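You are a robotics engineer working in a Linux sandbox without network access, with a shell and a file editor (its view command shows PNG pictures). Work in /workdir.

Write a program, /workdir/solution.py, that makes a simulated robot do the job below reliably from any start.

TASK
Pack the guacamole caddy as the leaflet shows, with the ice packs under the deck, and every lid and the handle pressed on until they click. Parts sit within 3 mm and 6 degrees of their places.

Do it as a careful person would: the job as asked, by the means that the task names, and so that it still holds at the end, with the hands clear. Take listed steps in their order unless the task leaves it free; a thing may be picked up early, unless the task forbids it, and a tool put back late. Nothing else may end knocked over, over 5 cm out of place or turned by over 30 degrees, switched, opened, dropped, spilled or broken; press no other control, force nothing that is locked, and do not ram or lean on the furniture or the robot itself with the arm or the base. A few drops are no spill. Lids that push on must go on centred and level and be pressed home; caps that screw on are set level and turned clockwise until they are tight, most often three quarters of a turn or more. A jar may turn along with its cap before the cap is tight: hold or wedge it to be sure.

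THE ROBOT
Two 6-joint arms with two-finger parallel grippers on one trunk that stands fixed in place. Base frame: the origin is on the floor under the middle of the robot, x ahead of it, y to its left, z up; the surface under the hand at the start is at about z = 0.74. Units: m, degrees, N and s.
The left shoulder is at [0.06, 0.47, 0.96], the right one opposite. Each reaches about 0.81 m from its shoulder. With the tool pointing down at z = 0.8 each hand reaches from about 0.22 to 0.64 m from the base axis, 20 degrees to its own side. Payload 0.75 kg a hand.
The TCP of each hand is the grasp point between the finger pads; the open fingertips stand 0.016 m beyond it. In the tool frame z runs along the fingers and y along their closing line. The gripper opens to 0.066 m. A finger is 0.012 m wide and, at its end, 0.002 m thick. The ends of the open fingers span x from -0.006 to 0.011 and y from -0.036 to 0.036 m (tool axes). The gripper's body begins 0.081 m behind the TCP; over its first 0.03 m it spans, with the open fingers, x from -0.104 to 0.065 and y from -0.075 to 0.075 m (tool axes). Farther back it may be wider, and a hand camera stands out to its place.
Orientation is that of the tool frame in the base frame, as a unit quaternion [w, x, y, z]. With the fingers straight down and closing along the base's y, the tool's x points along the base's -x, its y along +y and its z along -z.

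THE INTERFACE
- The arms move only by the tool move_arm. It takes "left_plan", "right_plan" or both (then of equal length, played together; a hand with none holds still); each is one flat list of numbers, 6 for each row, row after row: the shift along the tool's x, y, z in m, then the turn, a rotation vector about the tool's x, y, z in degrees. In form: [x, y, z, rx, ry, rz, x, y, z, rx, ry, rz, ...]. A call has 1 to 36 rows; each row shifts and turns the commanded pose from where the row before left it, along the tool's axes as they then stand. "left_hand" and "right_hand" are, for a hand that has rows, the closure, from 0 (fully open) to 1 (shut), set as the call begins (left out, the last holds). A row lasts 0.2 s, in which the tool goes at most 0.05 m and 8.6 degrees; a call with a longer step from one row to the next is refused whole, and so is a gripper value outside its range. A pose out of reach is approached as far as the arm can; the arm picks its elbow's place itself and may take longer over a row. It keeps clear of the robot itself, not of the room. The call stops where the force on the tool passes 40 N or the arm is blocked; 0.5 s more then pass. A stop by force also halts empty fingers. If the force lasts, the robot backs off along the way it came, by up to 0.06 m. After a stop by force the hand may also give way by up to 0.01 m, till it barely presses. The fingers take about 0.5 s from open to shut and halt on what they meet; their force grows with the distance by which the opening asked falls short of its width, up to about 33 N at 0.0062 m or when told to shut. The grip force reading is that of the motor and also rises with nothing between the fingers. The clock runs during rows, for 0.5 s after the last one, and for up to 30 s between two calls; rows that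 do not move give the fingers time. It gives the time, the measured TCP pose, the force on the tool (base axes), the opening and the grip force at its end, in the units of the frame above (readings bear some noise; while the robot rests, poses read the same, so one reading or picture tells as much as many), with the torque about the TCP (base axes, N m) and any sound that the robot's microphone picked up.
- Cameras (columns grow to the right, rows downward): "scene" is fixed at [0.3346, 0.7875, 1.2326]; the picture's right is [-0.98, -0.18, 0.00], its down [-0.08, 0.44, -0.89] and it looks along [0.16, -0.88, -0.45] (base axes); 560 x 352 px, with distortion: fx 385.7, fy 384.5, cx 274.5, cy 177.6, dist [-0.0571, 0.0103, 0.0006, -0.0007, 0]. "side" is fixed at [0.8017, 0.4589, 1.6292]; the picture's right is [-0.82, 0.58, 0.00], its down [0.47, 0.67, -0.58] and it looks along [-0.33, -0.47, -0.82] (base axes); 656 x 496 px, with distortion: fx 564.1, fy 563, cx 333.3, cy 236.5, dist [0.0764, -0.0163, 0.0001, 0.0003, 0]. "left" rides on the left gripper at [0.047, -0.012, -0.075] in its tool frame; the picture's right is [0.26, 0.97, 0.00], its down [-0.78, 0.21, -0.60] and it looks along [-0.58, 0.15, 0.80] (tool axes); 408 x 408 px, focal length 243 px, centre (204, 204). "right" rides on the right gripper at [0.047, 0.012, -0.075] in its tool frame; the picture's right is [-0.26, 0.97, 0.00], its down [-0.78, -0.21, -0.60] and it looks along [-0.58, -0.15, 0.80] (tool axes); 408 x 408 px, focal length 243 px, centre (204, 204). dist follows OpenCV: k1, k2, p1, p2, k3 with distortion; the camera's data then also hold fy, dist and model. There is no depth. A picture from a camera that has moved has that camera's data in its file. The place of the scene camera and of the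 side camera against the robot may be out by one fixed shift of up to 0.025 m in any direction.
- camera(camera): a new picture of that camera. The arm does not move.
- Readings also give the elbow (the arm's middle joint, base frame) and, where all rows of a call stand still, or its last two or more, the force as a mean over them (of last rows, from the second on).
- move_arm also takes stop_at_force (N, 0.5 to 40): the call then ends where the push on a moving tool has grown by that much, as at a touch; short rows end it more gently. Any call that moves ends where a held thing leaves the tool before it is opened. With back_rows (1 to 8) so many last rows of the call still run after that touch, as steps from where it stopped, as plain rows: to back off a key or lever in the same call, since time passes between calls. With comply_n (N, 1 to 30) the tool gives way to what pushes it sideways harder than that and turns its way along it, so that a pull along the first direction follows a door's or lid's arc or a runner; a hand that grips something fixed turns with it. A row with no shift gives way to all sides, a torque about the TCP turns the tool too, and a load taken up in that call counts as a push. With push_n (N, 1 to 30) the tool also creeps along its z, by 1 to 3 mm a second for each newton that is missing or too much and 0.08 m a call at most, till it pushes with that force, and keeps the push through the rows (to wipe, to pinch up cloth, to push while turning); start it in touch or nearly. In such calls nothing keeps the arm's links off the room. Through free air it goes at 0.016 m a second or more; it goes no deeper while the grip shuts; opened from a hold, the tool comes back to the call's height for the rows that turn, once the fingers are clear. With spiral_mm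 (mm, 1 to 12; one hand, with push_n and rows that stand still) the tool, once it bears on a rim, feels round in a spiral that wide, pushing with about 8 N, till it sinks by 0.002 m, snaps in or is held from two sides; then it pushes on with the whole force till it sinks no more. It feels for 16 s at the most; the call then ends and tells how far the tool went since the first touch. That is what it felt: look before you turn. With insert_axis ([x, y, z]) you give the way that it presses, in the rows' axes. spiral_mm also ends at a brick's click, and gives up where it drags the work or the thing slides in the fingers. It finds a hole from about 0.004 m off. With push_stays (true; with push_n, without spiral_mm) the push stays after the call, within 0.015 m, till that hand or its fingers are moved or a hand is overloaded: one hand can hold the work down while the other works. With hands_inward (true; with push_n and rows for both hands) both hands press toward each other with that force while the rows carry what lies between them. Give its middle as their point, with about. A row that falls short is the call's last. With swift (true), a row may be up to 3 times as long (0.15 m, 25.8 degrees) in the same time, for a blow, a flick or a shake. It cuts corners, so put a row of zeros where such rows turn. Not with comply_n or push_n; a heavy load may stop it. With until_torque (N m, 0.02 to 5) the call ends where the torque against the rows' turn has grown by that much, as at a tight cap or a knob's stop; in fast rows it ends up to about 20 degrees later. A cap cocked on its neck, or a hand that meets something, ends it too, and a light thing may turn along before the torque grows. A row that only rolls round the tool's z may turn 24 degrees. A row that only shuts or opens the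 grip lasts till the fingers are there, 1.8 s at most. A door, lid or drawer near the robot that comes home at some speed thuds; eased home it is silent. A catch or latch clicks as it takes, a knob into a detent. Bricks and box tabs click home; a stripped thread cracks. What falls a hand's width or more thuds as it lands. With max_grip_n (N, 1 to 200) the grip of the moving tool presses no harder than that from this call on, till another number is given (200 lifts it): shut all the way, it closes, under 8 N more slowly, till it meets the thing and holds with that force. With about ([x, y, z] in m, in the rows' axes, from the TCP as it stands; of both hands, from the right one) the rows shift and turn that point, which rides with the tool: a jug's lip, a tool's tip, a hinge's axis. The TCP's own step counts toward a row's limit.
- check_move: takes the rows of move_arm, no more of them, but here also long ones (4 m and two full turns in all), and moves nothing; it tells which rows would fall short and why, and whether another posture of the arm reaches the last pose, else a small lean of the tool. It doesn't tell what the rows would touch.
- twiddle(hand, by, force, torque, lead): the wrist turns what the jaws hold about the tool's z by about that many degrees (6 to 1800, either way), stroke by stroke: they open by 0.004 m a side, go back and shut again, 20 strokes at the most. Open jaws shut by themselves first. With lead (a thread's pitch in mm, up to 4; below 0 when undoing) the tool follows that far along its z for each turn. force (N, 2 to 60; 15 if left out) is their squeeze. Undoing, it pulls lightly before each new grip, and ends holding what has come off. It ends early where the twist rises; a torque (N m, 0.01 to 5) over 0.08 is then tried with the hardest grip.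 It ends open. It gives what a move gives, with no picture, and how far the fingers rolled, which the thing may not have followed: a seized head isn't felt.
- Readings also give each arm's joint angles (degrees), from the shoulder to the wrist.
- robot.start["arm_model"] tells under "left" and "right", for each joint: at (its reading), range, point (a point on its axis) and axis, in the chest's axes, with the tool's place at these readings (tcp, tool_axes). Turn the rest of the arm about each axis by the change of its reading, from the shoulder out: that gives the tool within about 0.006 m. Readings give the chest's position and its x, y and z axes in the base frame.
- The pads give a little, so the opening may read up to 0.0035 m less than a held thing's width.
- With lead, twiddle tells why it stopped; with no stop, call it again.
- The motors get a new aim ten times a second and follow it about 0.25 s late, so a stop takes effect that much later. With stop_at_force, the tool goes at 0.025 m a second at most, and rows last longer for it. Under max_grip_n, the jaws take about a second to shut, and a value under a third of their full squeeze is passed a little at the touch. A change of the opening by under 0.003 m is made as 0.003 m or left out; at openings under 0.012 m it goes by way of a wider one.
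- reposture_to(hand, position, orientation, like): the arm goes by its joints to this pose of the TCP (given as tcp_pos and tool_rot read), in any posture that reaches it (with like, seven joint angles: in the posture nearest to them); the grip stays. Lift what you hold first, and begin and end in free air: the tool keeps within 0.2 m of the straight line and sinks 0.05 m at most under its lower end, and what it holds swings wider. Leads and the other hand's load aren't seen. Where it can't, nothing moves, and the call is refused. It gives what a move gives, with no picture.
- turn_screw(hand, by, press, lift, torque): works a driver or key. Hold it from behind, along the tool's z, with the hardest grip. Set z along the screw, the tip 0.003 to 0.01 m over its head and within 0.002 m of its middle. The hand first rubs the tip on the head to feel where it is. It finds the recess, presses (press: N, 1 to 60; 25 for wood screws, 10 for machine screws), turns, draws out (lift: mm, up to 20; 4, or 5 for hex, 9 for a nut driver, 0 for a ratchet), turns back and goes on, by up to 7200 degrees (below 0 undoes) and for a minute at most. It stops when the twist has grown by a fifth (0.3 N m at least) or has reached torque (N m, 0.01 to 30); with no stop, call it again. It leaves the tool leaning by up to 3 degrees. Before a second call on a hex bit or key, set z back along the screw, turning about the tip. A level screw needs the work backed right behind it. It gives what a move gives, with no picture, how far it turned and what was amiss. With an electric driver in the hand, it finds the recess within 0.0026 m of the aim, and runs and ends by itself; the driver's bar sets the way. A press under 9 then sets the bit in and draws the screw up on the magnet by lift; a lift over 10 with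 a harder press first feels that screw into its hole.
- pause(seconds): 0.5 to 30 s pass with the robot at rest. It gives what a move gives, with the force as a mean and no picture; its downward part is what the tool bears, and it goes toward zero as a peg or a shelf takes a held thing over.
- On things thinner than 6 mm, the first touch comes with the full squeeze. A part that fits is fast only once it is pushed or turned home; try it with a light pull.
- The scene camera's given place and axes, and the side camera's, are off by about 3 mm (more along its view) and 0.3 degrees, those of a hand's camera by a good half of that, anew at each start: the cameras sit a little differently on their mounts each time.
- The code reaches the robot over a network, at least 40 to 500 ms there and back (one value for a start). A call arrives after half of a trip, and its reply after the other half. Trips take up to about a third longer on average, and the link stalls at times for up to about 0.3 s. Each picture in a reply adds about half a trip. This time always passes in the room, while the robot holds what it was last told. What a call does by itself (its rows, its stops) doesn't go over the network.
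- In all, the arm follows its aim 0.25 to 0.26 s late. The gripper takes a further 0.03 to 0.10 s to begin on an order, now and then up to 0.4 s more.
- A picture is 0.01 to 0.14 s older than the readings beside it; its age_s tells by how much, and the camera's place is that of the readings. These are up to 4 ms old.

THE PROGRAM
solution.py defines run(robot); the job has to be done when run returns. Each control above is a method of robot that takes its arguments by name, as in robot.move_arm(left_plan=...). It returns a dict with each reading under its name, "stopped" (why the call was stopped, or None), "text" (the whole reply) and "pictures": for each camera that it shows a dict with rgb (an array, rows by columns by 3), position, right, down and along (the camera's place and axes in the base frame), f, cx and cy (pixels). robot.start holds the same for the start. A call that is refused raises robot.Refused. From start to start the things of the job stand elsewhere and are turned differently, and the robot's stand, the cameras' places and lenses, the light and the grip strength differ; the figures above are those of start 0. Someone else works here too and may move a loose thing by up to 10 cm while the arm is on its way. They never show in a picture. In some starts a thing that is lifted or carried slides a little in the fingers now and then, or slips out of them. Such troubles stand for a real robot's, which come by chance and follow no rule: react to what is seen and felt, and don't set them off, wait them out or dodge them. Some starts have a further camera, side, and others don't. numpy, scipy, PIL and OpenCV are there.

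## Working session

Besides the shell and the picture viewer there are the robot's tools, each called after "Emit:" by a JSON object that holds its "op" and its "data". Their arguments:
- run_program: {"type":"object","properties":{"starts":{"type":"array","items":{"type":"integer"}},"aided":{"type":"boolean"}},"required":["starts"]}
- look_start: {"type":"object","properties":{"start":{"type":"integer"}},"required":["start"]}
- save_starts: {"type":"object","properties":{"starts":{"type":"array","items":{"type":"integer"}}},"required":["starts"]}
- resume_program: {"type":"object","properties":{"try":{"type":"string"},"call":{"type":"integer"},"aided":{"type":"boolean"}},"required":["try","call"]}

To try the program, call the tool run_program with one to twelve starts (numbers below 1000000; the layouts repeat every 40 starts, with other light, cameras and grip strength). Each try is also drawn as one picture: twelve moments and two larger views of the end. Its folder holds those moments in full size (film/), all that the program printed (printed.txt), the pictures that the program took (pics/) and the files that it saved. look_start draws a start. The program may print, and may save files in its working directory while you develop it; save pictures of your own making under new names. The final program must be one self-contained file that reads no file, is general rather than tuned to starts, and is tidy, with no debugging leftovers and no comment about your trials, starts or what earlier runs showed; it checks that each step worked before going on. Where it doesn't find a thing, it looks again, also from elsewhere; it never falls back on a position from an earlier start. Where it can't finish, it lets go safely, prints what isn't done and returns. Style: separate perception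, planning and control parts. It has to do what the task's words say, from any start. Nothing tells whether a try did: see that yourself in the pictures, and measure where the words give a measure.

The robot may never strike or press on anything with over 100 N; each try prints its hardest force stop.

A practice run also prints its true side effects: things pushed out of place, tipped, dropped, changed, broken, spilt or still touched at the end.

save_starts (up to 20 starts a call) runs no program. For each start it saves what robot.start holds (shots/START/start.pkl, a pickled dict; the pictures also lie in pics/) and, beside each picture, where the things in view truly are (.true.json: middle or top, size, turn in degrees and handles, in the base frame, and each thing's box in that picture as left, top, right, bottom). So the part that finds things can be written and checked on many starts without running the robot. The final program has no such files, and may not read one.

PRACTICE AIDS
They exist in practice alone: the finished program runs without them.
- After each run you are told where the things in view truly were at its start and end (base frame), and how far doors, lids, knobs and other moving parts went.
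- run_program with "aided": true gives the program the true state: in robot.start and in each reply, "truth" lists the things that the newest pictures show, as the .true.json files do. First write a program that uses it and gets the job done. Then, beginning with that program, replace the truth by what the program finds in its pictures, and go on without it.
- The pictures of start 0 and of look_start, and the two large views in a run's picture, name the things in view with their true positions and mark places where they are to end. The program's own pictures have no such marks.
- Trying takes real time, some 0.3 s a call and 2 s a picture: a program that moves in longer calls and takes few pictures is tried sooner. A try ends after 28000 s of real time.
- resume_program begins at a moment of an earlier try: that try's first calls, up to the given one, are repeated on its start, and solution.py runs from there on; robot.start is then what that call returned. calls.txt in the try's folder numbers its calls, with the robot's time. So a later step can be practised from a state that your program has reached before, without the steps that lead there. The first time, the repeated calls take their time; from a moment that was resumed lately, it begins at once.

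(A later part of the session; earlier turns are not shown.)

Emit:
{"op": "run_program", "data": {"starts": [10,11,12,13,14,15,19,20], "aided": true}}

```text
start 10: the program ran to its end; ended at 1396 s after 683 calls; force stops 0; side effects: none; picture: runs/026_start10/film.png
truly, at the start (base frame, m): blue ice pack middle [0.372, 0.109, 0.755], turned -84.0 degrees; blue ice pack middle [0.452, 0.217, 0.761], turned -122.0 degrees; white cup deck middle [0.65, 0.195, 0.765], turned -90.0 degrees; guacamole tub middle [0.472, -0.001, 0.777], turned -28.0 degrees; red tomato cup middle [0.63, -0.305, 0.777], turned -90.0 degrees; purple onion cup middle [0.712, -0.305, 0.777], turned -90.0 degrees; green cilantro cup middle [0.63, -0.39, 0.777], turned -90.0 degrees; yellow corn cup middle [0.708, -0.429, 0.777], turned -15.0 degrees; orange chili shaker middle [0.59, -0.455, 0.8], turned -90.0 degrees; green tub cover middle [0.413, -0.143, 0.762], turned -95.0 degrees; white cup lid middle [0.546, -0.305, 0.764], turned -90.0 degrees; white cup lid middle [0.546, -0.392, 0.764], turned -90.0 degrees; white cup lid middle [0.459, -0.305, 0.764], turned -90.0 degrees; white cup lid middle [0.459, -0.392, 0.764], turned -90.0 degrees; carrying handle middle [0.59, -0.508, 0.825], turned 0.0 degrees; teal caddy base middle [0.62, -0.1, 0.78], turned -90.0 degrees
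truly, at the end (base frame, m): blue ice pack middle [0.551, -0.195, 0.765], turned 118.0 degrees; blue ice pack middle [0.476, -0.059, 0.765], turned 118.0 degrees; white cup deck middle [0.514, -0.126, 0.8], turned -62.0 degrees; guacamole tub middle [0.474, -0.053, 0.803], turned -62.0 degrees; red tomato cup middle [0.552, -0.123, 0.803], turned -75.0 degrees; purple onion cup middle [0.586, -0.186, 0.803], turned -77.0 degrees; green cilantro cup middle [0.49, -0.156, 0.803], turned -64.0 degrees; yellow corn cup middle [0.523, -0.22, 0.803], turned -2.0 degrees; orange chili shaker middle [0.5, -0.101, 0.804], turned 43.0 degrees; green tub cover middle [0.474, -0.053, 0.834], turned 118.0 degrees; white cup lid middle [0.49, -0.156, 0.834], turned 0.0 degrees; white cup lid middle [0.523, -0.22, 0.834], turned -47.0 degrees; white cup lid middle [0.552, -0.123, 0.834], turned -76.0 degrees; white cup lid middle [0.586, -0.186, 0.834], turned -76.0 degrees; carrying handle middle [0.513, -0.127, 0.855], turned 118.0 degrees; red tape gun middle [0.424, 0.569, 0.769], turned 10.0 degrees
Trying again: the place for the deck is not where it was
The caddy is packed.
calls 683 pics 161 t 1396.3 real 2457 cpu 157

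start 11: the program ran to its end; ended at 1264 s after 582 calls; force stops 0; side effects: none; picture: runs/026_start11/film.png
truly, at the start (base frame, m): blue ice pack middle [0.506, 0.301, 0.758], turned 57.0 degrees; blue ice pack middle [0.494, 0.062, 0.761], turned -60.0 degrees; white cup deck middle [0.7, 0.145, 0.765], turned -90.0 degrees; guacamole tub middle [0.511, -0.09, 0.777], turned 3.0 degrees; red tomato cup middle [0.68, -0.355, 0.777], turned -90.0 degrees; purple onion cup middle [0.772, -0.347, 0.777], turned 116.0 degrees; green cilantro cup middle [0.68, -0.44, 0.777], turned -90.0 degrees; yellow corn cup middle [0.748, -0.424, 0.777], turned -99.0 degrees; orange chili shaker middle [0.64, -0.505, 0.8], turned -90.0 degrees; green tub cover middle [0.478, -0.244, 0.764], turned -97.0 degrees; white cup lid middle [0.596, -0.355, 0.764], turned -90.0 degrees; white cup lid middle [0.596, -0.442, 0.764], turned -90.0 degrees; white cup lid middle [0.509, -0.355, 0.764], turned -90.0 degrees; white cup lid middle [0.522, -0.474, 0.764], turned 86.0 degrees; carrying handle middle [0.64, -0.558, 0.825], turned 0.0 degrees
truly, at the end (base frame, m): blue ice pack middle [0.54, -0.095, 0.765], turned -71.0 degrees; white cup deck middle [0.564, -0.167, 0.8], turned -71.0 degrees; guacamole tub middle [0.537, -0.089, 0.803], turned -71.0 degrees; red tomato cup middle [0.603, -0.171, 0.803], turned -56.0 degrees; purple onion cup middle [0.626, -0.24, 0.803], turned 104.0 degrees; green cilantro cup middle [0.536, -0.194, 0.803], turned -85.0 degrees; yellow corn cup middle [0.559, -0.261, 0.803], turned -36.0 degrees; orange chili shaker middle [0.554, -0.14, 0.804], turned 20.0 degrees; green tub cover middle [0.537, -0.089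, 0.834], turned 109.0 degrees; white cup lid middle [0.536, -0.194, 0.834], turned 19.0 degrees; white cup lid middle [0.559, -0.261, 0.834], turned -56.0 degrees; white cup lid middle [0.603, -0.171, 0.834], turned -71.0 degrees; white cup lid middle [0.626, -0.24, 0.834], turned 180.0 degrees; carrying handle middle [0.564, -0.168, 0.855], turned 109.0 degrees; red tape gun middle [0.474, 0.519, 0.769], turned 10.0 degrees; brown carton right bottom flap middle [0.315, 0.69, 0.744], turned to -0.0 degrees (shut 90.0, open 0.0)
truly, parts that move: brown carton right bottom flap turns from 90 (shut) to 0 (open) degrees: -0 at the start, -0 to -0 on the way, -0 at the end
Trying again: the cover is not where it was
The caddy is packed.
calls 582 pics 144 t 1264.1 real 2269 cpu 144

start 12: the program ran to its end; ended at 1454 s after 846 calls; force stops 0; side effects: none; picture: runs/026_start12/film.png
truly, at the start (base frame, m): blue ice pack middle [0.403, 0.237, 0.758], turned -115.0 degrees; blue ice pack middle [0.47, 0.122, 0.761], turned -103.0 degrees; white cup deck middle [0.65, 0.195, 0.765], turned -90.0 degrees; guacamole tub middle [0.462, -0.014, 0.777], turned 144.0 degrees; red tomato cup middle [0.63, -0.305, 0.777], turned -90.0 degrees; purple onion cup middle [0.712, -0.305, 0.777], turned -90.0 degrees; green cilantro cup middle [0.63, -0.39, 0.777], turned -90.0 degrees; yellow corn cup middle [0.712, -0.39, 0.777], turned -90.0 degrees; orange chili shaker middle [0.59, -0.455, 0.8], turned -90.0 degrees; green tub cover middle [0.454, -0.163, 0.764], turned -62.0 degrees; white cup lid middle [0.546, -0.305, 0.764], turned -90.0 degrees; white cup lid middle [0.546, -0.392, 0.764], turned -90.0 degrees; white cup lid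 middle [0.459, -0.305, 0.764], turned -90.0 degrees; white cup lid middle [0.471, -0.421, 0.764], turned 80.0 degrees; carrying handle middle [0.59, -0.508, 0.825], turned 0.0 degrees; long walnut board middle [0.59, -0.1, 0.758], turned -90.0 degrees
truly, at the end (base frame, m): blue ice pack middle [0.536, -0.192, 0.765], turned 108.0 degrees; blue ice pack middle [0.488, -0.045, 0.765], turned 108.0 degrees; white cup deck middle [0.513, -0.118, 0.8], turned -72.0 degrees; guacamole tub middle [0.489, -0.04, 0.803], turned 108.0 degrees; red tomato cup middle [0.553, -0.123, 0.803], turned -72.0 degrees; purple onion cup middle [0.574, -0.191, 0.803], turned -71.0 degrees; green cilantro cup middle [0.484, -0.144, 0.803], turned -72.0 degrees; yellow corn cup middle [0.505, -0.213, 0.803], turned -56.0 degrees; orange chili shaker middle [0.503, -0.091, 0.804], turned 48.0 degrees; green tub cover middle [0.489, -0.04, 0.834], turned 108.0 degrees; white cup lid middle [0.505, -0.213, 0.834], turned -147.0 degrees; white cup lid middle [0.484, -0.144, 0.834], turned -42.0 degrees; white cup lid middle [0.553, -0.123, 0.834], turned -115.0 degrees; white cup lid middle [0.574, -0.191, 0.834], turned -7.0 degrees; carrying handle middle [0.513, -0.118, 0.855], turned 108.0 degrees; red tape gun middle [0.424, 0.569, 0.769], turned 10.0 degrees
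The caddy is packed.
calls 846 pics 213 t 1454.4 real 2768 cpu 206

start 13: the program ran to its end; ended at 1228 s after 588 calls; force stops 0; side effects: none; picture: runs/026_start13/film.png
truly, at the start (base frame, m): blue ice pack middle [0.373, 0.156, 0.749], turned -160.0 degrees; blue ice pack middle [0.5, 0.17, 0.761], turned 0.0 degrees; white cup deck middle [0.65, 0.245, 0.765], turned -90.0 degrees; guacamole tub middle [0.472, 0.028, 0.777], turned 0.0 degrees; red tomato cup middle [0.63, -0.255, 0.777], turned -90.0 degrees; purple onion cup middle [0.712, -0.255, 0.777], turned -90.0 degrees; green cilantro cup middle [0.63, -0.34, 0.777], turned -90.0 degrees; yellow corn cup middle [0.712, -0.34, 0.777], turned -90.0 degrees; orange chili shaker middle [0.59, -0.405, 0.8], turned -90.0 degrees; green tub cover middle [0.472, -0.128, 0.764], turned 0.0 degrees; white cup lid middle [0.552, -0.264, 0.764], turned 44.0 degrees; white cup lid middle [0.535, -0.372, 0.764], turned -2.0 degrees; white cup lid middle [0.459, -0.255, 0.764], turned -90.0 degrees; white cup lid middle [0.459, -0.342, 0.764], turned -90.0 degrees; carrying handle middle [0.59, -0.458, 0.825], turned 0.0 degrees; long walnut board middle [0.59, -0.05, 0.758], turned -90.0 degrees
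truly, at the end (base frame, m): blue ice pack middle [0.547, -0.159, 0.765], turned 118.0 degrees; blue ice pack middle [0.473, -0.022, 0.765], turned -62.0 degrees; white cup deck middle [0.511, -0.089, 0.8], turned -62.0 degrees; guacamole tub middle [0.471, -0.018, 0.803], turned -62.0 degrees; red tomato cup middle [0.55, -0.086, 0.803], turned -62.0 degrees; purple onion cup middle [0.583, -0.151, 0.803], turned -46.0 degrees; green cilantro cup middle [0.487, -0.121, 0.803], turned -58.0 degrees; yellow corn cup middle [0.521, -0.184, 0.803], turned -76.0 degrees; orange chili shaker middle [0.496, -0.064, 0.804], turned 44.0 degrees; green tub cover middle [0.471, -0.018, 0.834], turned -62.0 degrees; white cup lid middle [0.521, -0.184, 0.834], turned 148.0 degrees; white cup lid middle [0.487, -0.121, 0.834], turned -60.0 degrees; white cup lid middle [0.55, -0.086, 0.834], turned -109.0 degrees; white cup lid middle [0.583, -0.151, 0.834], turned -76.0 degrees; carrying handle middle [0.511, -0.09, 0.855], turned 118.0 degrees; red tape gun middle [0.424, 0.619, 0.769], turned 10.0 degrees
The caddy is packed.
calls 588 pics 141 t 1228.0 real 2227 cpu 131

start 14: the program ran to its end; ended at 328 s after 117 calls; force stops 0; side effects: none; picture: runs/026_start14/film.png
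truly, at the start (base frame, m): blue ice pack middle [0.392, 0.175, 0.757], turned -135.0 degrees; blue ice pack middle [0.5, 0.12, 0.761], turned 0.0 degrees; white cup deck middle [0.65, 0.195, 0.765], turned -90.0 degrees; guacamole tub middle [0.472, -0.022, 0.777], turned 0.0 degrees; red tomato cup middle [0.63, -0.305, 0.777], turned -90.0 degrees; purple onion cup middle [0.727, -0.302, 0.777], turned 62.0 degrees; green cilantro cup middle [0.63, -0.39, 0.777], turned -90.0 degrees; yellow corn cup middle [0.712, -0.39, 0.777], turned -90.0 degrees; orange chili shaker middle [0.59, -0.455, 0.8], turned -90.0 degrees; green tub cover middle [0.434, -0.147, 0.764], turned 102.0 degrees; white cup lid middle [0.546, -0.305, 0.764], turned -90.0 degrees; white cup lid middle [0.515, -0.43, 0.764], turned -47.0 degrees; white cup lid middle [0.459, -0.305, 0.764], turned -90.0 degrees; white cup lid middle [0.418, -0.4, 0.762], turned -2.0 degrees; carrying handle middle [0.59, -0.508, 0.825], turned 0.0 degrees; long walnut board middle [0.59, -0.1, 0.758], turned -90.0 degrees
truly, at the end (base frame, m): blue ice pack middle [0.392, 0.175, 0.757], turned -135.0 degrees; blue ice pack middle [0.5, 0.12, 0.761], turned 0.0 degrees; white cup deck middle [0.65, 0.195, 0.765], turned -90.0 degrees; guacamole tub middle [0.504, -0.033, 0.777], turned 4.0 degrees; red tomato cup middle [0.63, -0.305, 0.777], turned -90.0 degrees; purple onion cup middle [0.727, -0.302, 0.777], turned 62.0 degrees; green cilantro cup middle [0.63, -0.39, 0.777], turned -90.0 degrees; yellow corn cup middle [0.712, -0.39, 0.777], turned -90.0 degrees; orange chili shaker middle [0.59, -0.455, 0.8], turned -90.0 degrees; green tub cover middle [0.434, -0.147, 0.764], turned 102.0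 degrees; white cup lid middle [0.546, -0.305, 0.764], turned -90.0 degrees; white cup lid middle [0.515, -0.43, 0.764], turned -47.0 degrees; white cup lid middle [0.459, -0.305, 0.764], turned -90.0 degrees; white cup lid middle [0.417, -0.4, 0.762], turned -2.0 degrees; carrying handle middle [0.59, -0.508, 0.825], turned 0.0 degrees; red tape gun middle [0.424, 0.569, 0.769], turned 10.0 degrees
Trying again: the tub has moved
Trying again: the fingers closed to 41 mm on the tub
Trying again: the fingers closed to 35 mm on the tub
Trying again: the fingers closed to 58 mm on the tub
Trying again: the fingers closed to 58 mm on the tub
Trying again: the fingers closed to 57 mm on the tub
Trying again: the fingers closed to 57 mm on the tub
Trying again: the fingers closed to 58 mm on the tub
Trying again: the fingers closed to 58 mm on the tub
Trying again: the fingers closed to 58 mm on the tub
Trying again: the fingers closed to 58 mm on the tub
Not packed: ice, ice, deck, tub, red, purple, green, yellow, cover, lid, lid, lid, lid, shaker, handle.
calls 117 pics 31 t 327.8 real 615 cpu 127

start 15: the program ran to its end; ended at 1157 s after 628 calls; force stops 0; side effects: none; picture: runs/026_start15/film.png
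truly, at the start (base frame, m): blue ice pack middle [0.491, 0.323, 0.761], turned 8.0 degrees; blue ice pack middle [0.472, 0.154, 0.761], turned 97.0 degrees; white cup deck middle [0.65, 0.195, 0.765], turned -90.0 degrees; guacamole tub middle [0.446, 0.011, 0.777], turned 98.0 degrees; red tomato cup middle [0.614, -0.318, 0.777], turned -87.0 degrees; purple onion cup middle [0.712, -0.305, 0.777], turned -90.0 degrees; green cilantro cup middle [0.63, -0.39, 0.777], turned -90.0 degrees; yellow corn cup middle [0.712, -0.39, 0.777], turned -90.0 degrees; orange chili shaker middle [0.59, -0.455, 0.8], turned -90.0 degrees; green tub cover middle [0.445, -0.134, 0.764], turned 85.0 degrees; white cup lid middle [0.546, -0.305, 0.764], turned -90.0 degrees; white cup lid middle [0.546, -0.392, 0.764], turned -90.0 degrees; white cup lid middle [0.439, -0.305, 0.764], turned 54.0 degrees; white cup lid middle [0.462, -0.428, 0.764], turned 24.0 degrees; carrying handle middle [0.59, -0.508, 0.825], turned 0.0 degrees; long walnut board middle [0.59, -0.1, 0.758], turned -90.0 degrees
truly, at the end (base frame, m): blue ice pack middle [0.488, -0.06, 0.765], turned -71.0 degrees; blue ice pack middle [0.539, -0.206, 0.765], turned -71.0 degrees; white cup deck middle [0.515, -0.133, 0.8], turned -71.0 degrees; guacamole tub middle [0.488, -0.055, 0.803], turned 109.0 degrees; red tomato cup middle [0.553, -0.137, 0.803], turned -113.0 degrees; purple onion cup middle [0.577, -0.204, 0.803], turned -53.0 degrees; green cilantro cup middle [0.486, -0.159, 0.803], turned -67.0 degrees; yellow corn cup middle [0.51, -0.228, 0.803], turned -57.0 degrees; orange chili shaker middle [0.505, -0.106, 0.804], turned 33.0 degrees; green tub cover middle [0.488, -0.055,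 0.834], turned 109.0 degrees; white cup lid middle [0.51, -0.228, 0.834], turned 33.0 degrees; white cup lid middle [0.486, -0.159, 0.834], turned -36.0 degrees; white cup lid middle [0.553, -0.137, 0.834], turned 58.0 degrees; white cup lid middle [0.577, -0.204, 0.834], turned -54.0 degrees; carrying handle middle [0.514, -0.133, 0.855], turned 109.0 degrees; red tape gun middle [0.424, 0.569, 0.769], turned 10.0 degrees
Trying again: the deck left the fingers
The caddy is packed.
calls 628 pics 151 t 1157.3 real 2085 cpu 149

start 19: the program ran to its end; ended at 375 s after 149 calls; force stops 0; side effects: none; picture: runs/026_start19/film.png
truly, at the start (base frame, m): blue ice pack middle [0.462, 0.309, 0.761], turned -118.0 degrees; blue ice pack middle [0.461, 0.137, 0.761], turned 71.0 degrees; white cup deck middle [0.65, 0.195, 0.765], turned -90.0 degrees; guacamole tub middle [0.434, 0.008, 0.777], turned 88.0 degrees; red tomato cup middle [0.63, -0.305, 0.777], turned -90.0 degrees; purple onion cup middle [0.712, -0.305, 0.777], turned -90.0 degrees; green cilantro cup middle [0.63, -0.39, 0.777], turned -90.0 degrees; yellow corn cup middle [0.712, -0.411, 0.777], turned -31.0 degrees; orange chili shaker middle [0.59, -0.455, 0.8], turned -90.0 degrees; green tub cover middle [0.43, -0.181, 0.764], turned 12.0 degrees; white cup lid middle [0.546, -0.305, 0.764], turned -90.0 degrees; white cup lid middle [0.546, -0.392, 0.764], turned -90.0 degrees; white cup lid middle [0.459, -0.305, 0.764], turned -90.0 degrees; white cup lid middle [0.459, -0.411, 0.764], turned -89.0 degrees; carrying handle middle [0.59, -0.508, 0.825], turned 0.0 degrees; long walnut board middle [0.59, -0.1, 0.758], turned -90.0 degrees
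truly, at the end (base frame, m): blue ice pack middle [0.462, 0.309, 0.761], turned -118.0 degrees; blue ice pack middle [0.557, -0.213, 0.765], turned -61.0 degrees; white cup deck middle [0.65, 0.195, 0.765], turned -90.0 degrees; guacamole tub middle [0.326, -0.312, 0.765], turned 150.0 degrees; red tomato cup middle [0.63, -0.305, 0.777], turned -90.0 degrees; purple onion cup middle [0.712, -0.305, 0.777], turned -90.0 degrees; green cilantro cup middle [0.63, -0.39, 0.777], turned -90.0 degrees; yellow corn cup middle [0.712, -0.411, 0.777], turned -31.0 degrees; orange chili shaker middle [0.59, -0.455, 0.8], turned -90.0 degrees; green tub cover middle [0.326, -0.49, 0.752], turned -149.0 degrees; white cup lid middle [0.548, -0.31, 0.764], turned -88.0 degrees; white cup lid middle [0.546, -0.392, 0.764], turned -90.0 degrees; white cup lid middle [0.459, -0.305, 0.764], turned -90.0 degrees; white cup lid middle [0.459, -0.411, 0.764], turned -89.0 degrees; carrying handle middle [0.59, -0.508, 0.825], turned 0.0 degrees; red tape gun middle [0.424, 0.569, 0.769], turned 10.0 degrees
Trying again: the ice sits 15.7 mm aside, 2.6 mm high and 7 degrees askew
Trying again: the ice can't be reached
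Trying again: the ice can't be reached
Trying again: the ice can't be reached
Trying again: the ice can't be reached
Trying again: the ice can't be reached
Trying again: the ice can't be reached
Trying again: the ice can't be reached
Trying again: the ice can't be reached
Not packed: ice, ice, deck, tub, red, purple, green, yellow, cover, lid, lid, lid, lid, shaker, handle.
calls 149 pics 41 t 374.8 real 750 cpu 131

start 20: the program ran to its end; ended at 1285 s after 735 calls; force stops 0; side effects: none; picture: runs/026_start20/film.png
truly, at the start (base frame, m): blue ice pack middle [0.472, 0.282, 0.761], turned 95.0 degrees; blue ice pack middle [0.452, 0.127, 0.761], turned -3.0 degrees; white cup deck middle [0.65, 0.195, 0.765], turned -90.0 degrees; guacamole tub middle [0.442, -0.026, 0.777], turned 99.0 degrees; red tomato cup middle [0.63, -0.305, 0.777], turned -90.0 degrees; purple onion cup middle [0.712, -0.305, 0.777], turned -90.0 degrees; green cilantro cup middle [0.63, -0.39, 0.777], turned -90.0 degrees; yellow corn cup middle [0.712, -0.39, 0.777], turned -90.0 degrees; orange chili shaker middle [0.59, -0.455, 0.8], turned -90.0 degrees; green tub cover middle [0.472, -0.178, 0.764], turned 0.0 degrees; white cup lid middle [0.546, -0.305, 0.764], turned -90.0 degrees; white cup lid middle [0.546, -0.392, 0.764], turned -90.0 degrees; white cup lid middle [0.459, -0.305, 0.764], turned -90.0 degrees; white cup lid middle [0.418, -0.433, 0.762], turned 142.0 degrees; carrying handle middle [0.59, -0.508, 0.825], turned 0.0 degrees; teal caddy base middle [0.62, -0.1, 0.78], turned -90.0 degrees
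truly, at the end (base frame, m): blue ice pack middle [0.493, -0.047, 0.765], turned -73.0 degrees; blue ice pack middle [0.541, -0.193, 0.765], turned -73.0 degrees; white cup deck middle [0.517, -0.119, 0.8], turned -73.0 degrees; guacamole tub middle [0.493, -0.04, 0.803], turned 107.0 degrees; red tomato cup middle [0.556, -0.123, 0.803], turned -72.0 degrees; purple onion cup middle [0.577, -0.192, 0.803], turned -70.0 degrees; green cilantro cup middle [0.487, -0.145, 0.803], turned -72.0 degrees; yellow corn cup middle [0.509, -0.213, 0.803], turned -58.0 degrees; orange chili shaker middle [0.508, -0.091, 0.804], turned 31.0 degrees; green tub cover middle [0.493, -0.04, 0.834], turned 108.0 degrees; white cup lid middle [0.487, -0.145, 0.834], turned -147.0 degrees; white cup lid middle [0.509, -0.213, 0.834], turned -43.0 degrees; white cup lid middle [0.577, -0.192, 0.834], turned -87.0 degrees; white cup lid middle [0.556, -0.123, 0.834], turned 13.0 degrees; carrying handle middle [0.517, -0.12, 0.855], turned 107.0 degrees; red tape gun middle [0.424, 0.569, 0.769], turned 10.0 degrees
Trying again: the deck left the fingers
The caddy is packed.
calls 735 pics 171 t 1285.2 real 2396 cpu 169
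```

```bash
cd /workdir && cat tools/lg.sh; grep -v "follow\|trim" runs/026_start14/log.txt | head -60 | cut -c1-210; echo; awk '{print $1,$2,$3}' /tmp/plan.txt | tr '\n' ';'; grep -c "FAIL\|CROWDS\|UNDONE" /tmp/plan.txt
```

```text
#!/bin/bash
# usage: lg.sh run from to  (compact log)
awk -v a=$2 -v b=$3 '{ if (match($0,/#[0-9]+/)) n=substr($0,RSTART+1,RLENGTH-1)+0; if (n>=a && n<=b) print }' /workdir/runs/$1/log.txt | grep -v "^  File\|^    [a-z~]\|^     *[~^]" | sed -E 's/ +/ /g; s/\[ /[/g; s/ \]/]/g; s/-?0\.([] ])/0\1/g' | cut -c1-${4:-200}
== call 0 t 0 packed 0 cpu 1.2
survey missing []
== call 16 t 25.6 packed 0 cpu 33.7
#16 t26 fetch_base
#16 t26 shift tub
#16 t26 stage tub right(0, 0)/h90/p11/c4.3>[ 330. -310.  740.]/az45/p0
#16 t26 take tub right(0, 0)/h90/p11/c4.3
 #16 t26 travel left [ 280.  380. 1020.]/az-0/p0
    #18 jaws 0.066 moved [0.  0.  0.1] err [ 0.   0.   0.1  0.  -0.  -0. ] F [0.6 0.7 0.7] w 66.0
 #18 t59 travel right [466.5 -21.5 871.8]/az90/p11
   #20 look right bas:117/0.69 dec:200/0.80 ice:55/0.94 ice:31/0.71 tub:241/0.43 tub:241/0.43 tub:263/0.90
      err dec[ 0  1 -1] ice[0 1 0] ice[-1  1  5]t12/8 tub[ 0 -1  0]
#20 TROUBLE the tub has moved
== call 20 t 64.0 packed 0 cpu 42.1
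#20 t64 fetch_base
#20 t64 shift tub
#20 t64 stage tub right(0, -20)/h90/p14/c17.3>[ 330. -310.  740.]/az150/p0
#20 t64 take tub right(0, -20)/h90/p14/c17.3
    #21 jaws 0.06 moved [ 0.2 -0.8 -0.6] err [ 0.2 -0.8 -0.6  0.2  0.  -0. ] F [2.1 4.  1.6] w 60.1
 #21 t72 travel right [483.9 -46.  872.1]/az93/p14
   #23 look right bas:140/0.79 dec:238/0.80 ice:52/0.94 ice:25/0.74 tub:346/0.93
      err dec[ 0  1 -1] ice[0 1 0] ice[-1  1  4]t11/8 tub[ 0 -1  0]
   #25 look right bas:130/0.82 dec:236/0.85 ice:49/0.93 ice:22/0.79 tub:386/0.92
      err dec[ 0  1 -1] ice[0 1 0] ice[-1  0  5]t11/8 tub[0 0 0]
    #28 jaws 0 moved [0.1 1.8 3.3] err [ 0.1  1.8  3.3  0.3 -0.1  0. ] F [0.9 3.1 4. ] w 40.6
    #29 jaws 0.06 moved [-0.4  0.4  0.5] err [-0.4  0.4  0.5 -0.1 -0.   0.1] F [-2.5 -2.9  0.3] w 60.5
#29 TROUBLE the fingers closed to 41 mm on the tub
== call 29 t 83.4 packed 0 cpu 48.8
#29 t83 fetch_base
#29 t83 shift tub
#29 t83 stage tub right(0, -20)/h90/p14/c17.3>[ 330. -310.  740.]/az150/p0
#29 t83 take tub right(0, -20)/h90/p14/c17.3
    #30 jaws 0.06 moved [1.1 0.2 1.1] err [ 1.1  0.2  1.1  0.1 -0.1 -0.1] F [-1.2 -1.4  0.2] w 60.5
 #30 t91 travel right [483.6 -45.5 872.3]/az93/p14
   #32 look right bas:142/0.78 dec:251/0.82 ice:52/0.90 ice:23/0.77 tub:337/0.91
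      err dec[ 0  1 -1] ice[0 1 0] ice[-1  0  5]t11/8 tub[ 1 -1  0]t1/0
   #34 look right bas:138/0.84 dec:253/0.84 ice:54/0.90 ice:15/0.83 tub:418/0.93
      err dec[ 0  1 -1] ice[0 1 0] ice[-1  0  4]t11/8 tub[ 0 -1  0]
    #40 jaws 0 moved [-2.4 -0.4 -3. ] err [-2.4 -0.4 -3.  -0.2  0.4 -0.2] F [-5.2 -1.4  9.4] w 34.7
    #41 jaws 0.06 moved [ 1.9 -3.3 -2.8] err [ 1.9 -3.3 -2.8 -0.4  0.2 -0.1] F [-3.9 -4.2 -0.1] w 60.5
#41 TROUBLE the fingers closed to 35 mm on the tub
== call 41 t 112.8 packed 0 cpu 56.1
#41 t113 fetch_base
#41 t113 shift tub
#41 t113 stage tub right(0, 0)/h90/p21/c8.6>[ 330. -310.  740.]/az45/p0
#41 t113 take tub right(0, 0)/h90/p21/c8.6
    #42 jaws 0.066 moved [ 0.9 -0.2 -1.7] err [ 0.9 -0.2 -1.7 -0.  -0.2 -0. ] F [1.5 4.1 7.9] w 66.0
 #42 t121 travel right [504.1 -28.4 872.5]/az92/p21
   #44 look right bas:136/0.71 dec:218/0.83 ice:49/0.87 tub:209/0.94
      err dec[ 0  2 -1] ice[0 1 0] tub[ 0  1 -1]t2/0
   #46 look right bas:133/0.68 dec:234/0.82 ice:44/0.86 tub:213/0.93
      err dec[ 0  2 -1] ice[0 1 0] tub[ 1  2 -2]
    #49 jaws 0 moved [-0.9 -1.1  0.8] err [-0.9 -1.1  0.8 -0.1  0.4 -0.1] F [-2.7 -3.4 -4.6] w 57.7
    #50 jaws 0.066 moved [2.  1.3 0.5] err [ 2.   1.3  0.5  0.4 -0.6 -0.1] F [ 6.5  5.1 -0.3] w 66.0
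#50 TROUBLE the fingers closed to 58 mm on the tub
== call 50 t 137.6 packed 0 cpu 64.3
#50 t138 fetch_base
#50 t138 shift tub
#50 t138 stage tub right(0, 0)/h90/p25/c9.1>[ 330. -310.  740.]/az45/p0
#50 t138 take tub right(0, 0)/h90/p25/c9.1

0 45s tub:r5/3>[;1 103s tub:l20/4>[;2 103s tub:r5/4>[;3 46s tub:l25/5>[;4 40s tub:l25/5>[;5 47s tub:r7/4>[;6 38s tub:r5/2>[;7 34s tub:r5/3>[;8 40s tub:l10/3>[;9 40s tub:r5/3>[;10 24s tub:r20/5>[;11 39s tub:r5/3>[;12 47s tub:r10/4>[;13 46s tub:l30/6>[;14 27s tub:r11/4>[;15 27s tub:r16/5>[;16 23s tub:r7/4>[;17 24s tub:r7/4>[;18 22s tub:r0/3>[;19 39s tub:r11/4>[;20 24s tub:r5/3>[;21 36s tub:r11/5>[;22 39s tub:r25/5>[;23 32s tub:r5/3>[;24 32s tub:r11/5>[;25 29s tub:r11/4>[;26 28s tub:r11/4>[;27 22s tub:r16/4>[;28 24s cov:r0/2>[;29 32s tub:l25/5>[;30 23s tub:r0/3>[;31 28s tub:r7/4>[;32 33s cov:r0/2>[;33 33s tub:l20/4>[;34 30s tub:r11/4>[;35 31s tub:r0/2>[;36 28s tub:r0/3>[;37 35s tub:r11/4>[;38 29s tub:r5/3>[;39 29s tub:r0/2>[;0
```

```bash
cd /workdir && grep  "follow\|trim\|TROUBLE\|take" runs/026_start14/log.txt | sed -n 6,34p | cut -c1-170; python -c "
import cv2,numpy as np
ims=[cv2.resize(cv2.imread('runs/026_start14/look%03d.jpg'%n),(600,600)) for n in (25,46)]
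cv2.imwrite('/tmp/a.jpg',np.hstack(ims))"
```

```text
    #11 follow  moved [216.6  -9.9 -45.6] err [-2.1 -0.4 -0.9 -0.3  0.2  0.1] F [-4.2  0.  -1.5] w 66.0
    #13 follow  moved [-16.9 260.   -1.8] err [ 0.8 -0.4 -2.7 -0.5  0.3 -0.3] F [-2.7 -3.4 -1.4] w 66.0
    #15 follow  moved [-236.     1.6   78.6] err [ 0.   1.3 -4.1 -0.4  0.4 -0.1] F [ 0.3  1.1 -0.2] w 66.0
#16 t26 take tub right(0, 0)/h90/p11/c4.3
    #17 follow  moved [ 22.2  53.4 -34.4] err [-0.9  1.1  1.6 -0.1  0.2  0.1] F [ 0.7 -0.9  0.8] w 66.0
    #19 follow  moved [ 236.8  176.5 -207.9] err [ 0.9  1.8  2.5  0.3 -0.2 -0.1] F [3.4 2.6 1.3] w 66.0
#20 TROUBLE the tub has moved
#20 t64 take tub right(0, -20)/h90/p14/c17.3
    #22 follow  moved [ 16.1 -27.9  -5.5] err [-1.3 -3.  -3.2 -0.4  0.7 -0.1] F [-2.6 -3.1 -0.6] w 60.1
    #24 follow  moved [ 12.4   3.4 -33. ] err [ 0.7  0.9  4.9  0.3 -0.2  0.2] F [-2.2 -1.9  0.6] w 60.1
    #26 follow  moved [  5.7  -0.3 -27.7] err [ 1.1  1.6  0.6  0.3 -0.2  0.1] F [-4.3 -4.6  0.4] w 60.1
    #27 trim  moved [-0.8 -1.5 -0. ] err [ 0.4  0.1  0.6 -0.1  0.1  0.1] F [-2.9 -2.5 -0.3] w 60.1
#29 TROUBLE the fingers closed to 41 mm on the tub
#29 t83 take tub right(0, -20)/h90/p14/c17.3
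    #31 follow  moved [-17.9  -3.1  59.4] err [-0.4  0.2  0.6  0.  -0.1 -0.2] F [-1.5 -1.7 -1.4] w 60.5
    #33 follow  moved [ 20.3   1.8 -36.4] err [ 0.5  1.2  5.6  0.1 -0.3  0.2] F [-6.9 -6.3  0. ] w 60.5
    #35 follow  moved [  5.2   0.4 -20.7] err [-0.2  2.1  8.5  0.6 -0.5 -0.3] F [-4.5 -3.   5.7] w 60.1
    #36 trim  moved [ 1.1  0.6 -0.5] err [ 1.   2.7  8.   0.4 -1.3 -0. ] F [-2.5 -2.2  6.2] w 60.1
    #37 trim  moved [0.2 0.  0.2] err [ 1.1  2.7  8.2  0.7 -0.8  0.2] F [-2.7 -1.9  7.4] w 60.1
    #38 trim  moved [0.1 0.1 0. ] err [ 1.2  2.8  8.3  0.3 -0.8  0.1] F [-2.   1.   5.7] w 60.1
    #39 trim  moved [ 0.1  0.1 -0.2] err [ 1.4  2.9  8.   0.2 -1.   0.1] F [-2.9  0.1  9.3] w 60.5
#41 TROUBLE the fingers closed to 35 mm on the tub
#41 t113 take tub right(0, 0)/h90/p21/c8.6
    #43 follow  moved [-4.  13.7 64.7] err [ 2.6 -1.8 -0.  -0.2 -0.2 -0.4] F [4.3 3.7 0. ] w 66.0
    #45 follow  moved [ 14.3   1.4 -46.7] err [ 1.8 -1.2 -4.9 -0.3  0.2 -0.2] F [2.  1.2 0. ] w 66.0
    #47 follow  moved [ -0.5   0.2 -29.6] err [-1.2 -0.  -8.3 -0.3  0.1 -0.1] F [ 4.1  3.4 -1.1] w 66.0
    #48 trim  moved [ 1.4 -0.4  9.4] err [ 0.2 -0.4  1.1 -0.2 -0.5 -0.2] F [ 2.2  1.6 -2.1] w 66.0
#50 TROUBLE the fingers closed to 58 mm on the tub
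#50 t138 take tub right(0, 0)/h90/p25/c9.1
```

View /tmp/a.jpg

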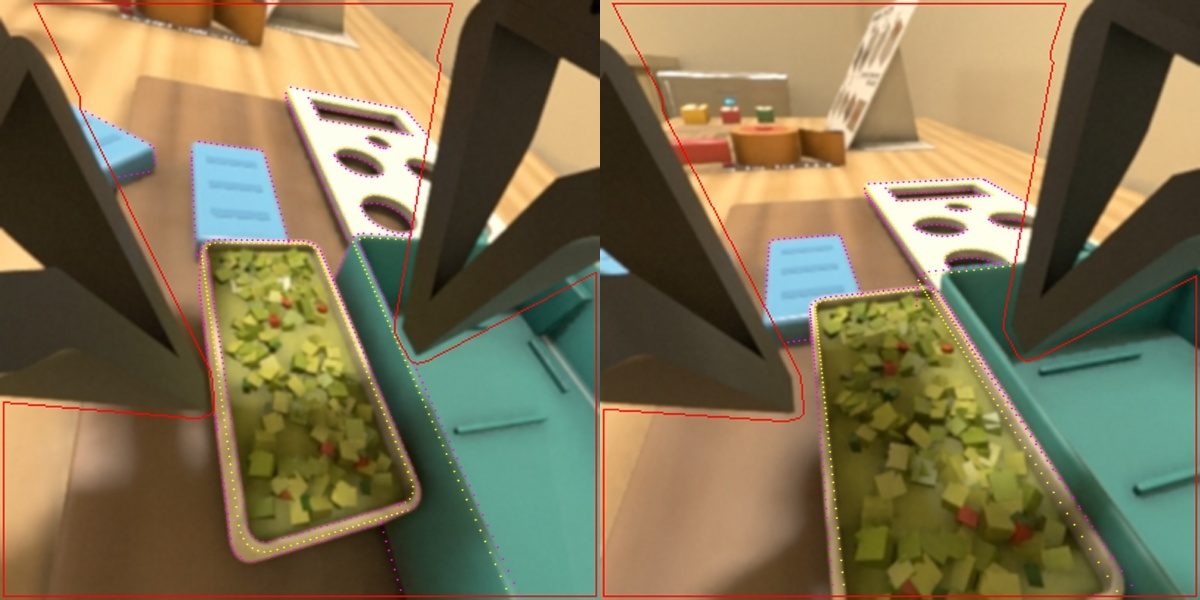

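```bash
cd /workdir && grep -n "insert\|TROUBLE\|FEEL\|SINK" runs/026_start19/log.txt | head -20 | cut -c1-150; n=$(grep -m1 "insert" runs/026_start19/log.txt | sed 's/#\([0-9]*\).*/\1/'); tools/lg.sh 026_start19 $n 150 170 | head -90
```

```text
41: #33 SINK tub from 0.9 to 0.7 left -0.1
73: #51 SINK cover from 1.4 to 1.8 left 0.9
126: #80 SINK ice from 0.5 to 1.2 left 1.1
151:#94 t215 insert seat[ 556.  -191.4  756.2]
168: #104 SINK ice from 0.4 to 3.9 left 5.2
170: #105 FEEL ice left 3.2
221: #134 SINK ice from 1.4 to 2.4 left 4.6
223: #135 FEEL ice left 0.2
244:#144 TROUBLE the ice sits 15.7 mm aside, 2.6 mm high and 7 degrees askew
253:#146 TROUBLE the ice can't be reached
262:#148 TROUBLE the ice can't be reached
266:#148 TROUBLE the ice can't be reached
270:#148 TROUBLE the ice can't be reached
274:#148 TROUBLE the ice can't be reached
278:#148 TROUBLE the ice can't be reached
282:#148 TROUBLE the ice can't be reached
286:#148 TROUBLE the ice can't be reached
 #94 look right bas:20/0.80 dec:158/0.92 ice:131/0.96 ice:132/0.96 ice:49/0.94 inhand[0.1 -0.2 0 0.6 -0.2 0]
 err bas[5 1 1] dec[3 2 0] ice[3 1 -1] ice[3 1 0]
#94 t215 insert seat[556. -191.4 756.2]
 #94 t215 travel right [557.7 -190.6 816.2]/az28/p5
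 #95 follow moved [224. -207.7 12.9] err [-0.1 -1. 3.2 0 -0.1 -0.1] F [-3.7 -2. -1.] w 54.0
 #96 look right bas:162/0.81 ice:130/0.94 ice:130/0.94 red:17/0.91 inhand[0.1 0 -0.2 -0.1 -0.5 -0.2]
 err bas[5 1 1] ice[3 1 1] red[5 1 0]
 doubt 0.61 0.61
 #97 follow moved [-1.9 0.3 -29.7] err [-1.7 -1.3 -2.1 -0.2 0.4 0.1] F [-2.3 -0.8 -0.6] w 54.0
 #97 t223 align base 0.009
 #98 trim moved [1.1 1. 0.6] err [-0.6 -0.3 -1.5 0.1 0.1 0.1] F [1.5 2.7 -2.4] w 54.0
 #99 trim moved [0.7 0.8 0.9] err [0.1 0.6 -0.6 0.3 -0.1 0] F [0.9 0.5 -2.1] w 54.0
 #100 trim moved [-0.5 -0.6 0.1] err [-0.5 0 -0.5 0.1 0.1 -0.1] F [-2.6 -1.7 -0.7] w 54.0
 #101 trim moved [1. 0.2 0.9] err [0.6 0.2 0.4 0.2 -0.1 -0.1] F [-3.2 -1.7 -1.5] w 54.0
 #102 look right bas:105/0.83 ice:130/0.92 ice:130/0.92 inhand[0 0.1 -0.1 0 0.2 0.1]
 err bas[5 2 1] ice[4 1 1]
 doubt 0.61 0.61
 #103 trim moved [1.3 -0.1 -2.9] err [1.5 0.3 3.1 0 0 -0.3] F [-6.3 -3.6 -0.9] w 54.0
 #104 trim moved [1.6 1.8 -0.7] err [3.2 2.2 5.3 0.4 -0.3 -0.1] F [-1.1 -1. 0.6] w 54.0
 #104 SINK ice from 0.4 to 3.9 left 5.2
 #105 grope moved [-2.3 -3.1 -2.] err [-2.3 -3.1 -2. 0.5 -0.5 0] F [-6.3 -0.8 7.8] w 54.0
 #105 FEEL ice left 3.2
 #106 follow moved [0.2 0.4 -0.2] err [1. -0.6 -6. -0.1 0.3 -0.2] F [-4.2 -2.7 3.8] w 54.0
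 #106 t252 align base 0.009
 #107 trim moved [-2.5 -0.5 -0.4] err [-1.8 -1.2 -6.4 -0.3 0.7 0] F [6.7 4.5 3.4] w 54.0
 #108 trim moved [-0.6 -0.4 0.2] err [-2.5 -1.6 -6.2 -0.4 0.8 0.1] F [1.6 0.5 -1.4] w 54.0
 #109 trim moved [-0.2 -0.1 -0.1] err [-2.6 -1.7 -6.3 -0.5 0.7 0] F [4.9 2.2 -0.4] w 54.0
 #110 trim moved [0.1 0.2 0.2] err [-2.5 -1.6 -6.1 -0.4 0.5 0] F [3.2 2.2 -0.4] w 54.0
 #111 look right bas:97/0.85 ice:132/0.91 ice:131/0.92 inhand[-0.8 0 -0.3 0 -2.5 0.1]
 err bas[3 2 1] ice[5 1 2]t2/2
 #111 t259 lookout left ice base
 -> lookout 
 doubt 1.49 1.49
 #112 trim moved [-1.9 -0.3 0.8] err [-3.3 -2.6 -4.9 -0.3 0.8 -0.1] F [-0.5 -0.5 -0.6] w 54.0
 #113 trim moved [1.1 0.9 -0.5] err [-2.1 -1.6 -5.5 -0.1 0.4 -0.1] F [1.6 1. -2.1] w 54.0
 #114 trim moved [0 -0.1 0] err [-2. -1.7 -5.5 0 0.3 0.1] F [6.4 3. -0.6] w 54.0
 #115 trim moved [-0.1 0 0.3] err [-2. -1.7 -5.3 0.1 0.2 0.1] F [2.7 2.2 -2.] w 54.0
 #116 look right bas:98/0.80 ice:131/0.90 ice:131/0.91 inhand[0 0 -0.1 0 -0.1 0]
 err bas[5 3 1] ice[4 2 1]
 #116 t266 lookout left ice base
 -> lookout 
 doubt 1.19 1.19
 #117 trim moved [-0.3 -0.3 0.3] err [-1.7 -1.7 -4.7 0.1 0.2 0] F [2.9 0.9 -1.5] w 54.0
 #118 trim moved [0.6 0.5 2.] err [-1. -1.1 -2.7 0.3 0 -0.1] F [6.1 3.3 -2.5] w 54.0
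 #119 trim moved [-0.9 0.3 1.] err [-1.9 -0.7 -1.8 0.4 0.1 -0.2] F [3.8 0.9 -2.1] w 54.0
 #120 trim moved [-0.1 -0.4 -0.2] err [-2. -1.2 -2. 0.3 0.1 0.1] F [-2.2 -1.1 -1.5] w 54.0
 #121 look right bas:100/0.79 ice:131/0.91 ice:132/0.91 inhand[0 0 0 0 0 0]
 err bas[5 3 1] ice[3 1 2]t1/1
 #121 t273 lookout left ice base
 -> lookout 
 doubt 1.10 1.10
 #122 trim moved [1.5 1.2 2.4] err [-0.4 0.2 0.1 0.6 -0.2 0.2] F [3.2 1.7 -0.7] w 54.0
 #123 trim moved [-0.2 -0.6 -0.9] err [-0.6 -0.4 -0.8 0.5 -0.3 0.2] F [4.3 1.7 -1.1] w 54.0
 #124 trim moved [-0.1 0 0] err [-0.7 -0.4 -0.8 0.5 -0.3 0.2] F [0.4 0.4 -1.8] w 54.0
 #125 trim moved [0.3 0 -1.2] err [-0.3 -0.2 -2. 0.8 -0.5 0] F [4.5 2.6 1.5] w 54.0
 #126 look right bas:100/0.80 ice:131/0.91 ice:132/0.92 inhand[0 0 0 0 0 0]
 err bas[5 3 1] ice[4 1 2]t1/1
 #126 t279 lookout left ice base
 -> lookout 
 doubt 0.94 0.94
 #127 trim moved [0 -0.3 4.2] err [-1.2 -0.4 2.1 0.3 0.3 -0.1] F [-5.8 -3.8 -0.8] w 54.0
 #128 trim moved [0.3 -0.3 -3.7] err [-0.8 -0.7 -1.7 0.2 0.3 0] F [-2. -1.3 -0.5] w 54.0
 #129 trim moved [0.1 0.5 0.3] err [-0.7 -0.2 -1.4 0.4 0.2 -0.1] F [4.9 2.7 -2.7] w 54.0
 #130 trim moved [-0.3 -0.6 2.3] err [-1. -0.7 0.9 0.3 0.1 0] F [-0.9 -0.7 -1.5] w 54.0
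 #131 look right bas:105/0.79 ice:131/0.92 ice:130/0.92 inhand[0 0 0 0 0 0]
 err bas[5 4 1] ice[3 2 2]
 #131 t286 lookout left ice base
 -> lookout 
 doubt 0.83 0.83
 #132 trim moved [2. 0.4 -3.6] err [0.9 -0.1 2.4 0.4 -0.4 -0.3] F [1.3 1.1 5.1] w 54.0
 #133 trim moved [0.2 0.2 -1.1] err [1.2 0.1 4.8 0.6 -0.6 -0.3] F [-2. -1. 4.] w 54.0
 #134 trim moved [1. 0.6 -0.1] err [2.3 0.7 5.6 0.7 -0.9 -0.1] F [0.4 -1. 2.4] w 54.0
 #134 SINK ice from 1.4 to 2.4 left 4.6
 #135 grope moved [1.1 -6.3 -3.] err [1.1 -6.3 -3. 0.7 -0.1 2.7] F [7.3 10.7 6.5] w 54.0
 #135 FEEL ice left 0.2
 #135 t309 release base
 #136 jaws 0.058 moved [-0.4 -6.7 -3.2] err [-0.4 -6.7 -3.2 -0.5 0.3 -0.3] F [3.7 6.7 3.3] w 57.3
 #137 follow moved [-0.6 -15.2 44.3] err [-0.9 -14.6 -13.1 -1.3 1.7 -0.8] F [-2.4 -1.2 -1.1] w 58.1
#137 t313 verify ice seat[555.7 -193.2 756.5]
 #138 look right bas:187/0.56 ice:117/0.39 red:37/0.82 lid:57/0.22 lid:57/0.22
 err red[5 1 0]
 recover ice ice:117/0.38 ice:127/0.43 ice:125/0.44 False [0 0 0 0 0 0]
#138 t313 visit right 
 #139 follow moved [0.4 -4.1 18.4] err [0.4 -4.1 -1.6 -1. -0.3 -0.4] F [-2.1 -0.7 -1.7] w 58.1
 #140 jaws 0.066 moved [0.6 0.1 2.7] err [0.6 0.1 2.7 0 0 0] F [-2.3 -2.2 -1.3] w 65.9
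 #140 t317 travel right [471. -207. 902.1]/az9/p25
 #141 follow moved [-85.7 11.8 56.2] err [2.1 -2.3 -1.6 -1. -0.4 -0.4] F [2.9 2.3 -0.1] w 65.9
 #142 look right bas:257/0.63 ice:83/0.32 red:45/0.67 pur:56/0.90 gre:40/0.82 lid:45/0.81 lid:57/0.28 lid:40/0.85 lid:59/0.26
 err bas[-3 15 1] red[5 1 0] pur[6 1 0] gre[5 0 0] lid[3 1 0] lid[4 0 0]
 recover ice ice:82/0.31 ice:80/0.87 True [6.8 -12.8 3.8 -6.5 4.3 -3.5]
```

```bash
cd /workdir && for r in runs/02[356]_start*; do echo -n "${r#runs/}: "; grep "SINK ice\|FEEL\|insert seat.* 75[5-7]\.\|SEATED ice\|set_down" $r/log.txt | awk '/insert/{on=1;printf "| "} /set_down/{on=0} on&&/SINK/{printf "%s>%s h%s ",$5,$7,$9} /FEEL/{printf "G%s ",$5} /SEATED/{printf "ok "}' ; echo; done; grep -h "grope" runs/02[356]_start*/log.txt | cut -c1-120
```

```text
023_start4: 
025_start10: | 0.3>0.5 h0.1 ok | 0.6>1.9 h5.2 G0.0 ok 
025_start11: | 0.3>0.5 h1.4 ok | 0.7>2.6 h6.0 G0.8 | 0.5>0.8 h0.9 ok 
025_start12: | 0.5>1.1 h0.1 ok | 0.4>0.6 h1.0 ok | 
025_start13: | 0.1>2.4 h5.7 G0.6 ok | 0.7>2.7 h5.3 G-0.2 ok 
025_start14: | 0.6>2.2 h5.4 G0.2 ok | 0.2>2.2 h5.3 G2.9 0.4>2.1 h5.5 G0.6 ok 
025_start15: | 0.2>1.4 h0.4 ok 
025_start16: | 1.0>2.4 h4.6 G0.5 ok | 0.3>1.0 h0.8 ok | 
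025_start17: | 0.6>0.5 h0.5 ok | 0.7>2.2 h5.4 G0.4 ok | 
025_start18: | 0.7>0.8 h0.7 ok | 0.5>1.2 h3.3 G0.2 ok | 
025_start19: | 0.3>1.4 h1.0 | | 8.3>3.1 h32.4 | 5.5>5.5 h0.4 
025_start20: | 
025_start9: | 0.4>0.9 h0.7 ok | 0.3>2.6 h3.9 G-0.1 ok | 
026_start10: | 0.6>2.3 h4.9 G-0.0 ok | 0.4>2.9 h5.4 G0.0 ok | 
026_start11: | 0.2>2.3 h5.6 G0.0 ok | 0.7>1.8 h1.2 ok | 
026_start12: | 0.4>2.7 h2.5 G-0.0 ok | 0.4>2.7 h5.8 G0.1 ok | 
026_start13: | 0.6>2.2 h5.6 G0.0 ok | 0.6>1.9 h4.9 G-0.0 ok | 
026_start14: 
026_start15: | 0.5>1.5 h5.5 G0.0 ok | 0.4>0.8 h0.8 ok | 
026_start19: | 0.4>3.9 h5.2 G3.2 1.4>2.4 h4.6 G0.2 
026_start20: | 0.3>0.7 h0.5 ok | 0.6>1.0 h0.7 ok | 
    #145 grope  moved [-2.7 -0.2 -5.2] err [-2.7 -0.2 -5.2 -0.6  1.7 -2.2] F [ -9.8 -11.4   7.9] w 54.1
    #135 grope  moved [ 0.6 -2.3 -5.2] err [ 0.6 -2.3 -5.2 -0.5 -1.4 -4.2] F [5.2 1.3 6.6] w 54.2
    #94 grope  moved [-4.6 -2.  -5.1] err [-4.6 -2.  -5.1 -0.3 -1.1 -0.5] F [-5.  -9.4  5.8] w 54.3
    #142 grope  moved [-1.  -0.5 -5.4] err [-1.  -0.5 -5.4 -1.6 -1.1 -1.1] F [ -5.  -12.2   7.1] w 54.3
    #103 grope  moved [ 0.   2.6 -5.2] err [ 0.   2.6 -5.2  0.2  1.   1.1] F [-9.4 -5.2  6.4] w 54.2
    #150 grope  moved [-5.9 10.4 -2.4] err [-5.9 10.4 -2.4  0.9  0.  -0.2] F [-2.6 -3.2 11.9] w 54.2
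    #177 grope  moved [-0.3 -5.2 -5. ] err [-0.3 -5.2 -5.  -0.2 -0.6  0.2] F [ 6.2 10.9  4.6] w 54.2
    #127 grope  moved [-6.2 -8.1 -4.1] err [-6.2 -8.1 -4.1  0.6  0.1  0.8] F [10.6  8.9  5.7] w 54.2
    #141 grope  moved [-0.1  0.  -5. ] err [-0.1  0.  -5.   0.7  0.7  0.3] F [3.7 4.3 6.6] w 54.3
    #124 grope  moved [-1.5  0.1 -3.1] err [-1.5  0.1 -3.1  0.1  0.3 -0.5] F [7.7 9.1 6. ] w 54.1
    #145 grope  moved [-4.3 -5.8 -4. ] err [-4.3 -5.8 -4.   0.9  1.4  1.4] F [ 7.3 12.6  6.6] w 54.2
    #105 grope  moved [ 0.8  1.2 -5.1] err [ 0.8  1.2 -5.1 -0.9  2.3  0. ] F [-4.7 -3.1  7.8] w 54.1
    #149 grope  moved [-4.1 -8.1 -5.2] err [-4.1 -8.1 -5.2  0.6  0.9  0.6] F [-5.2 -1.3  2.4] w 54.1
    #99 grope  moved [ 1.2  2.1 -5.4] err [ 1.2  2.1 -5.4 -0.6  2.2  1.5] F [ 0.3  1.6 12.5] w 54.2
    #126 grope  moved [-4.9 -1.1 -2.7] err [-4.9 -1.1 -2.7 -0.4 -0.7 -0.4] F [-7.4 -8.4  8.1] w 54.2
    #180 grope  moved [-4.1 -4.9 -5.3] err [-4.1 -4.9 -5.3 -0.2  0.5 -0. ] F [1.7 1.9 4. ] w 54.2
    #105 grope  moved [-1.6  0.1 -5.4] err [-1.6  0.1 -5.4  0.4 -0.8  0.5] F [-6.3 -5.3  5.4] w 54.3
    #150 grope  moved [-3.7 -5.9 -5.2] err [-3.7 -5.9 -5.2  0.3  0.2  0.8] F [1.2 2.3 9.2] w 54.3
    #116 grope  moved [-1.9  2.5 -5.1] err [-1.9  2.5 -5.1  0.6 -0.8 -0. ] F [-2.5 -0.2  4.7] w 54.4
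    #105 grope  moved [-2.3 -3.1 -2. ] err [-2.3 -3.1 -2.   0.5 -0.5  0. ] F [-6.3 -0.8  7.8] w 54.0
    #135 grope  moved [ 1.1 -6.3 -3. ] err [ 1.1 -6.3 -3.   0.7 -0.1  2.7] F [ 7.3 10.7  6.5] w 54.0
```

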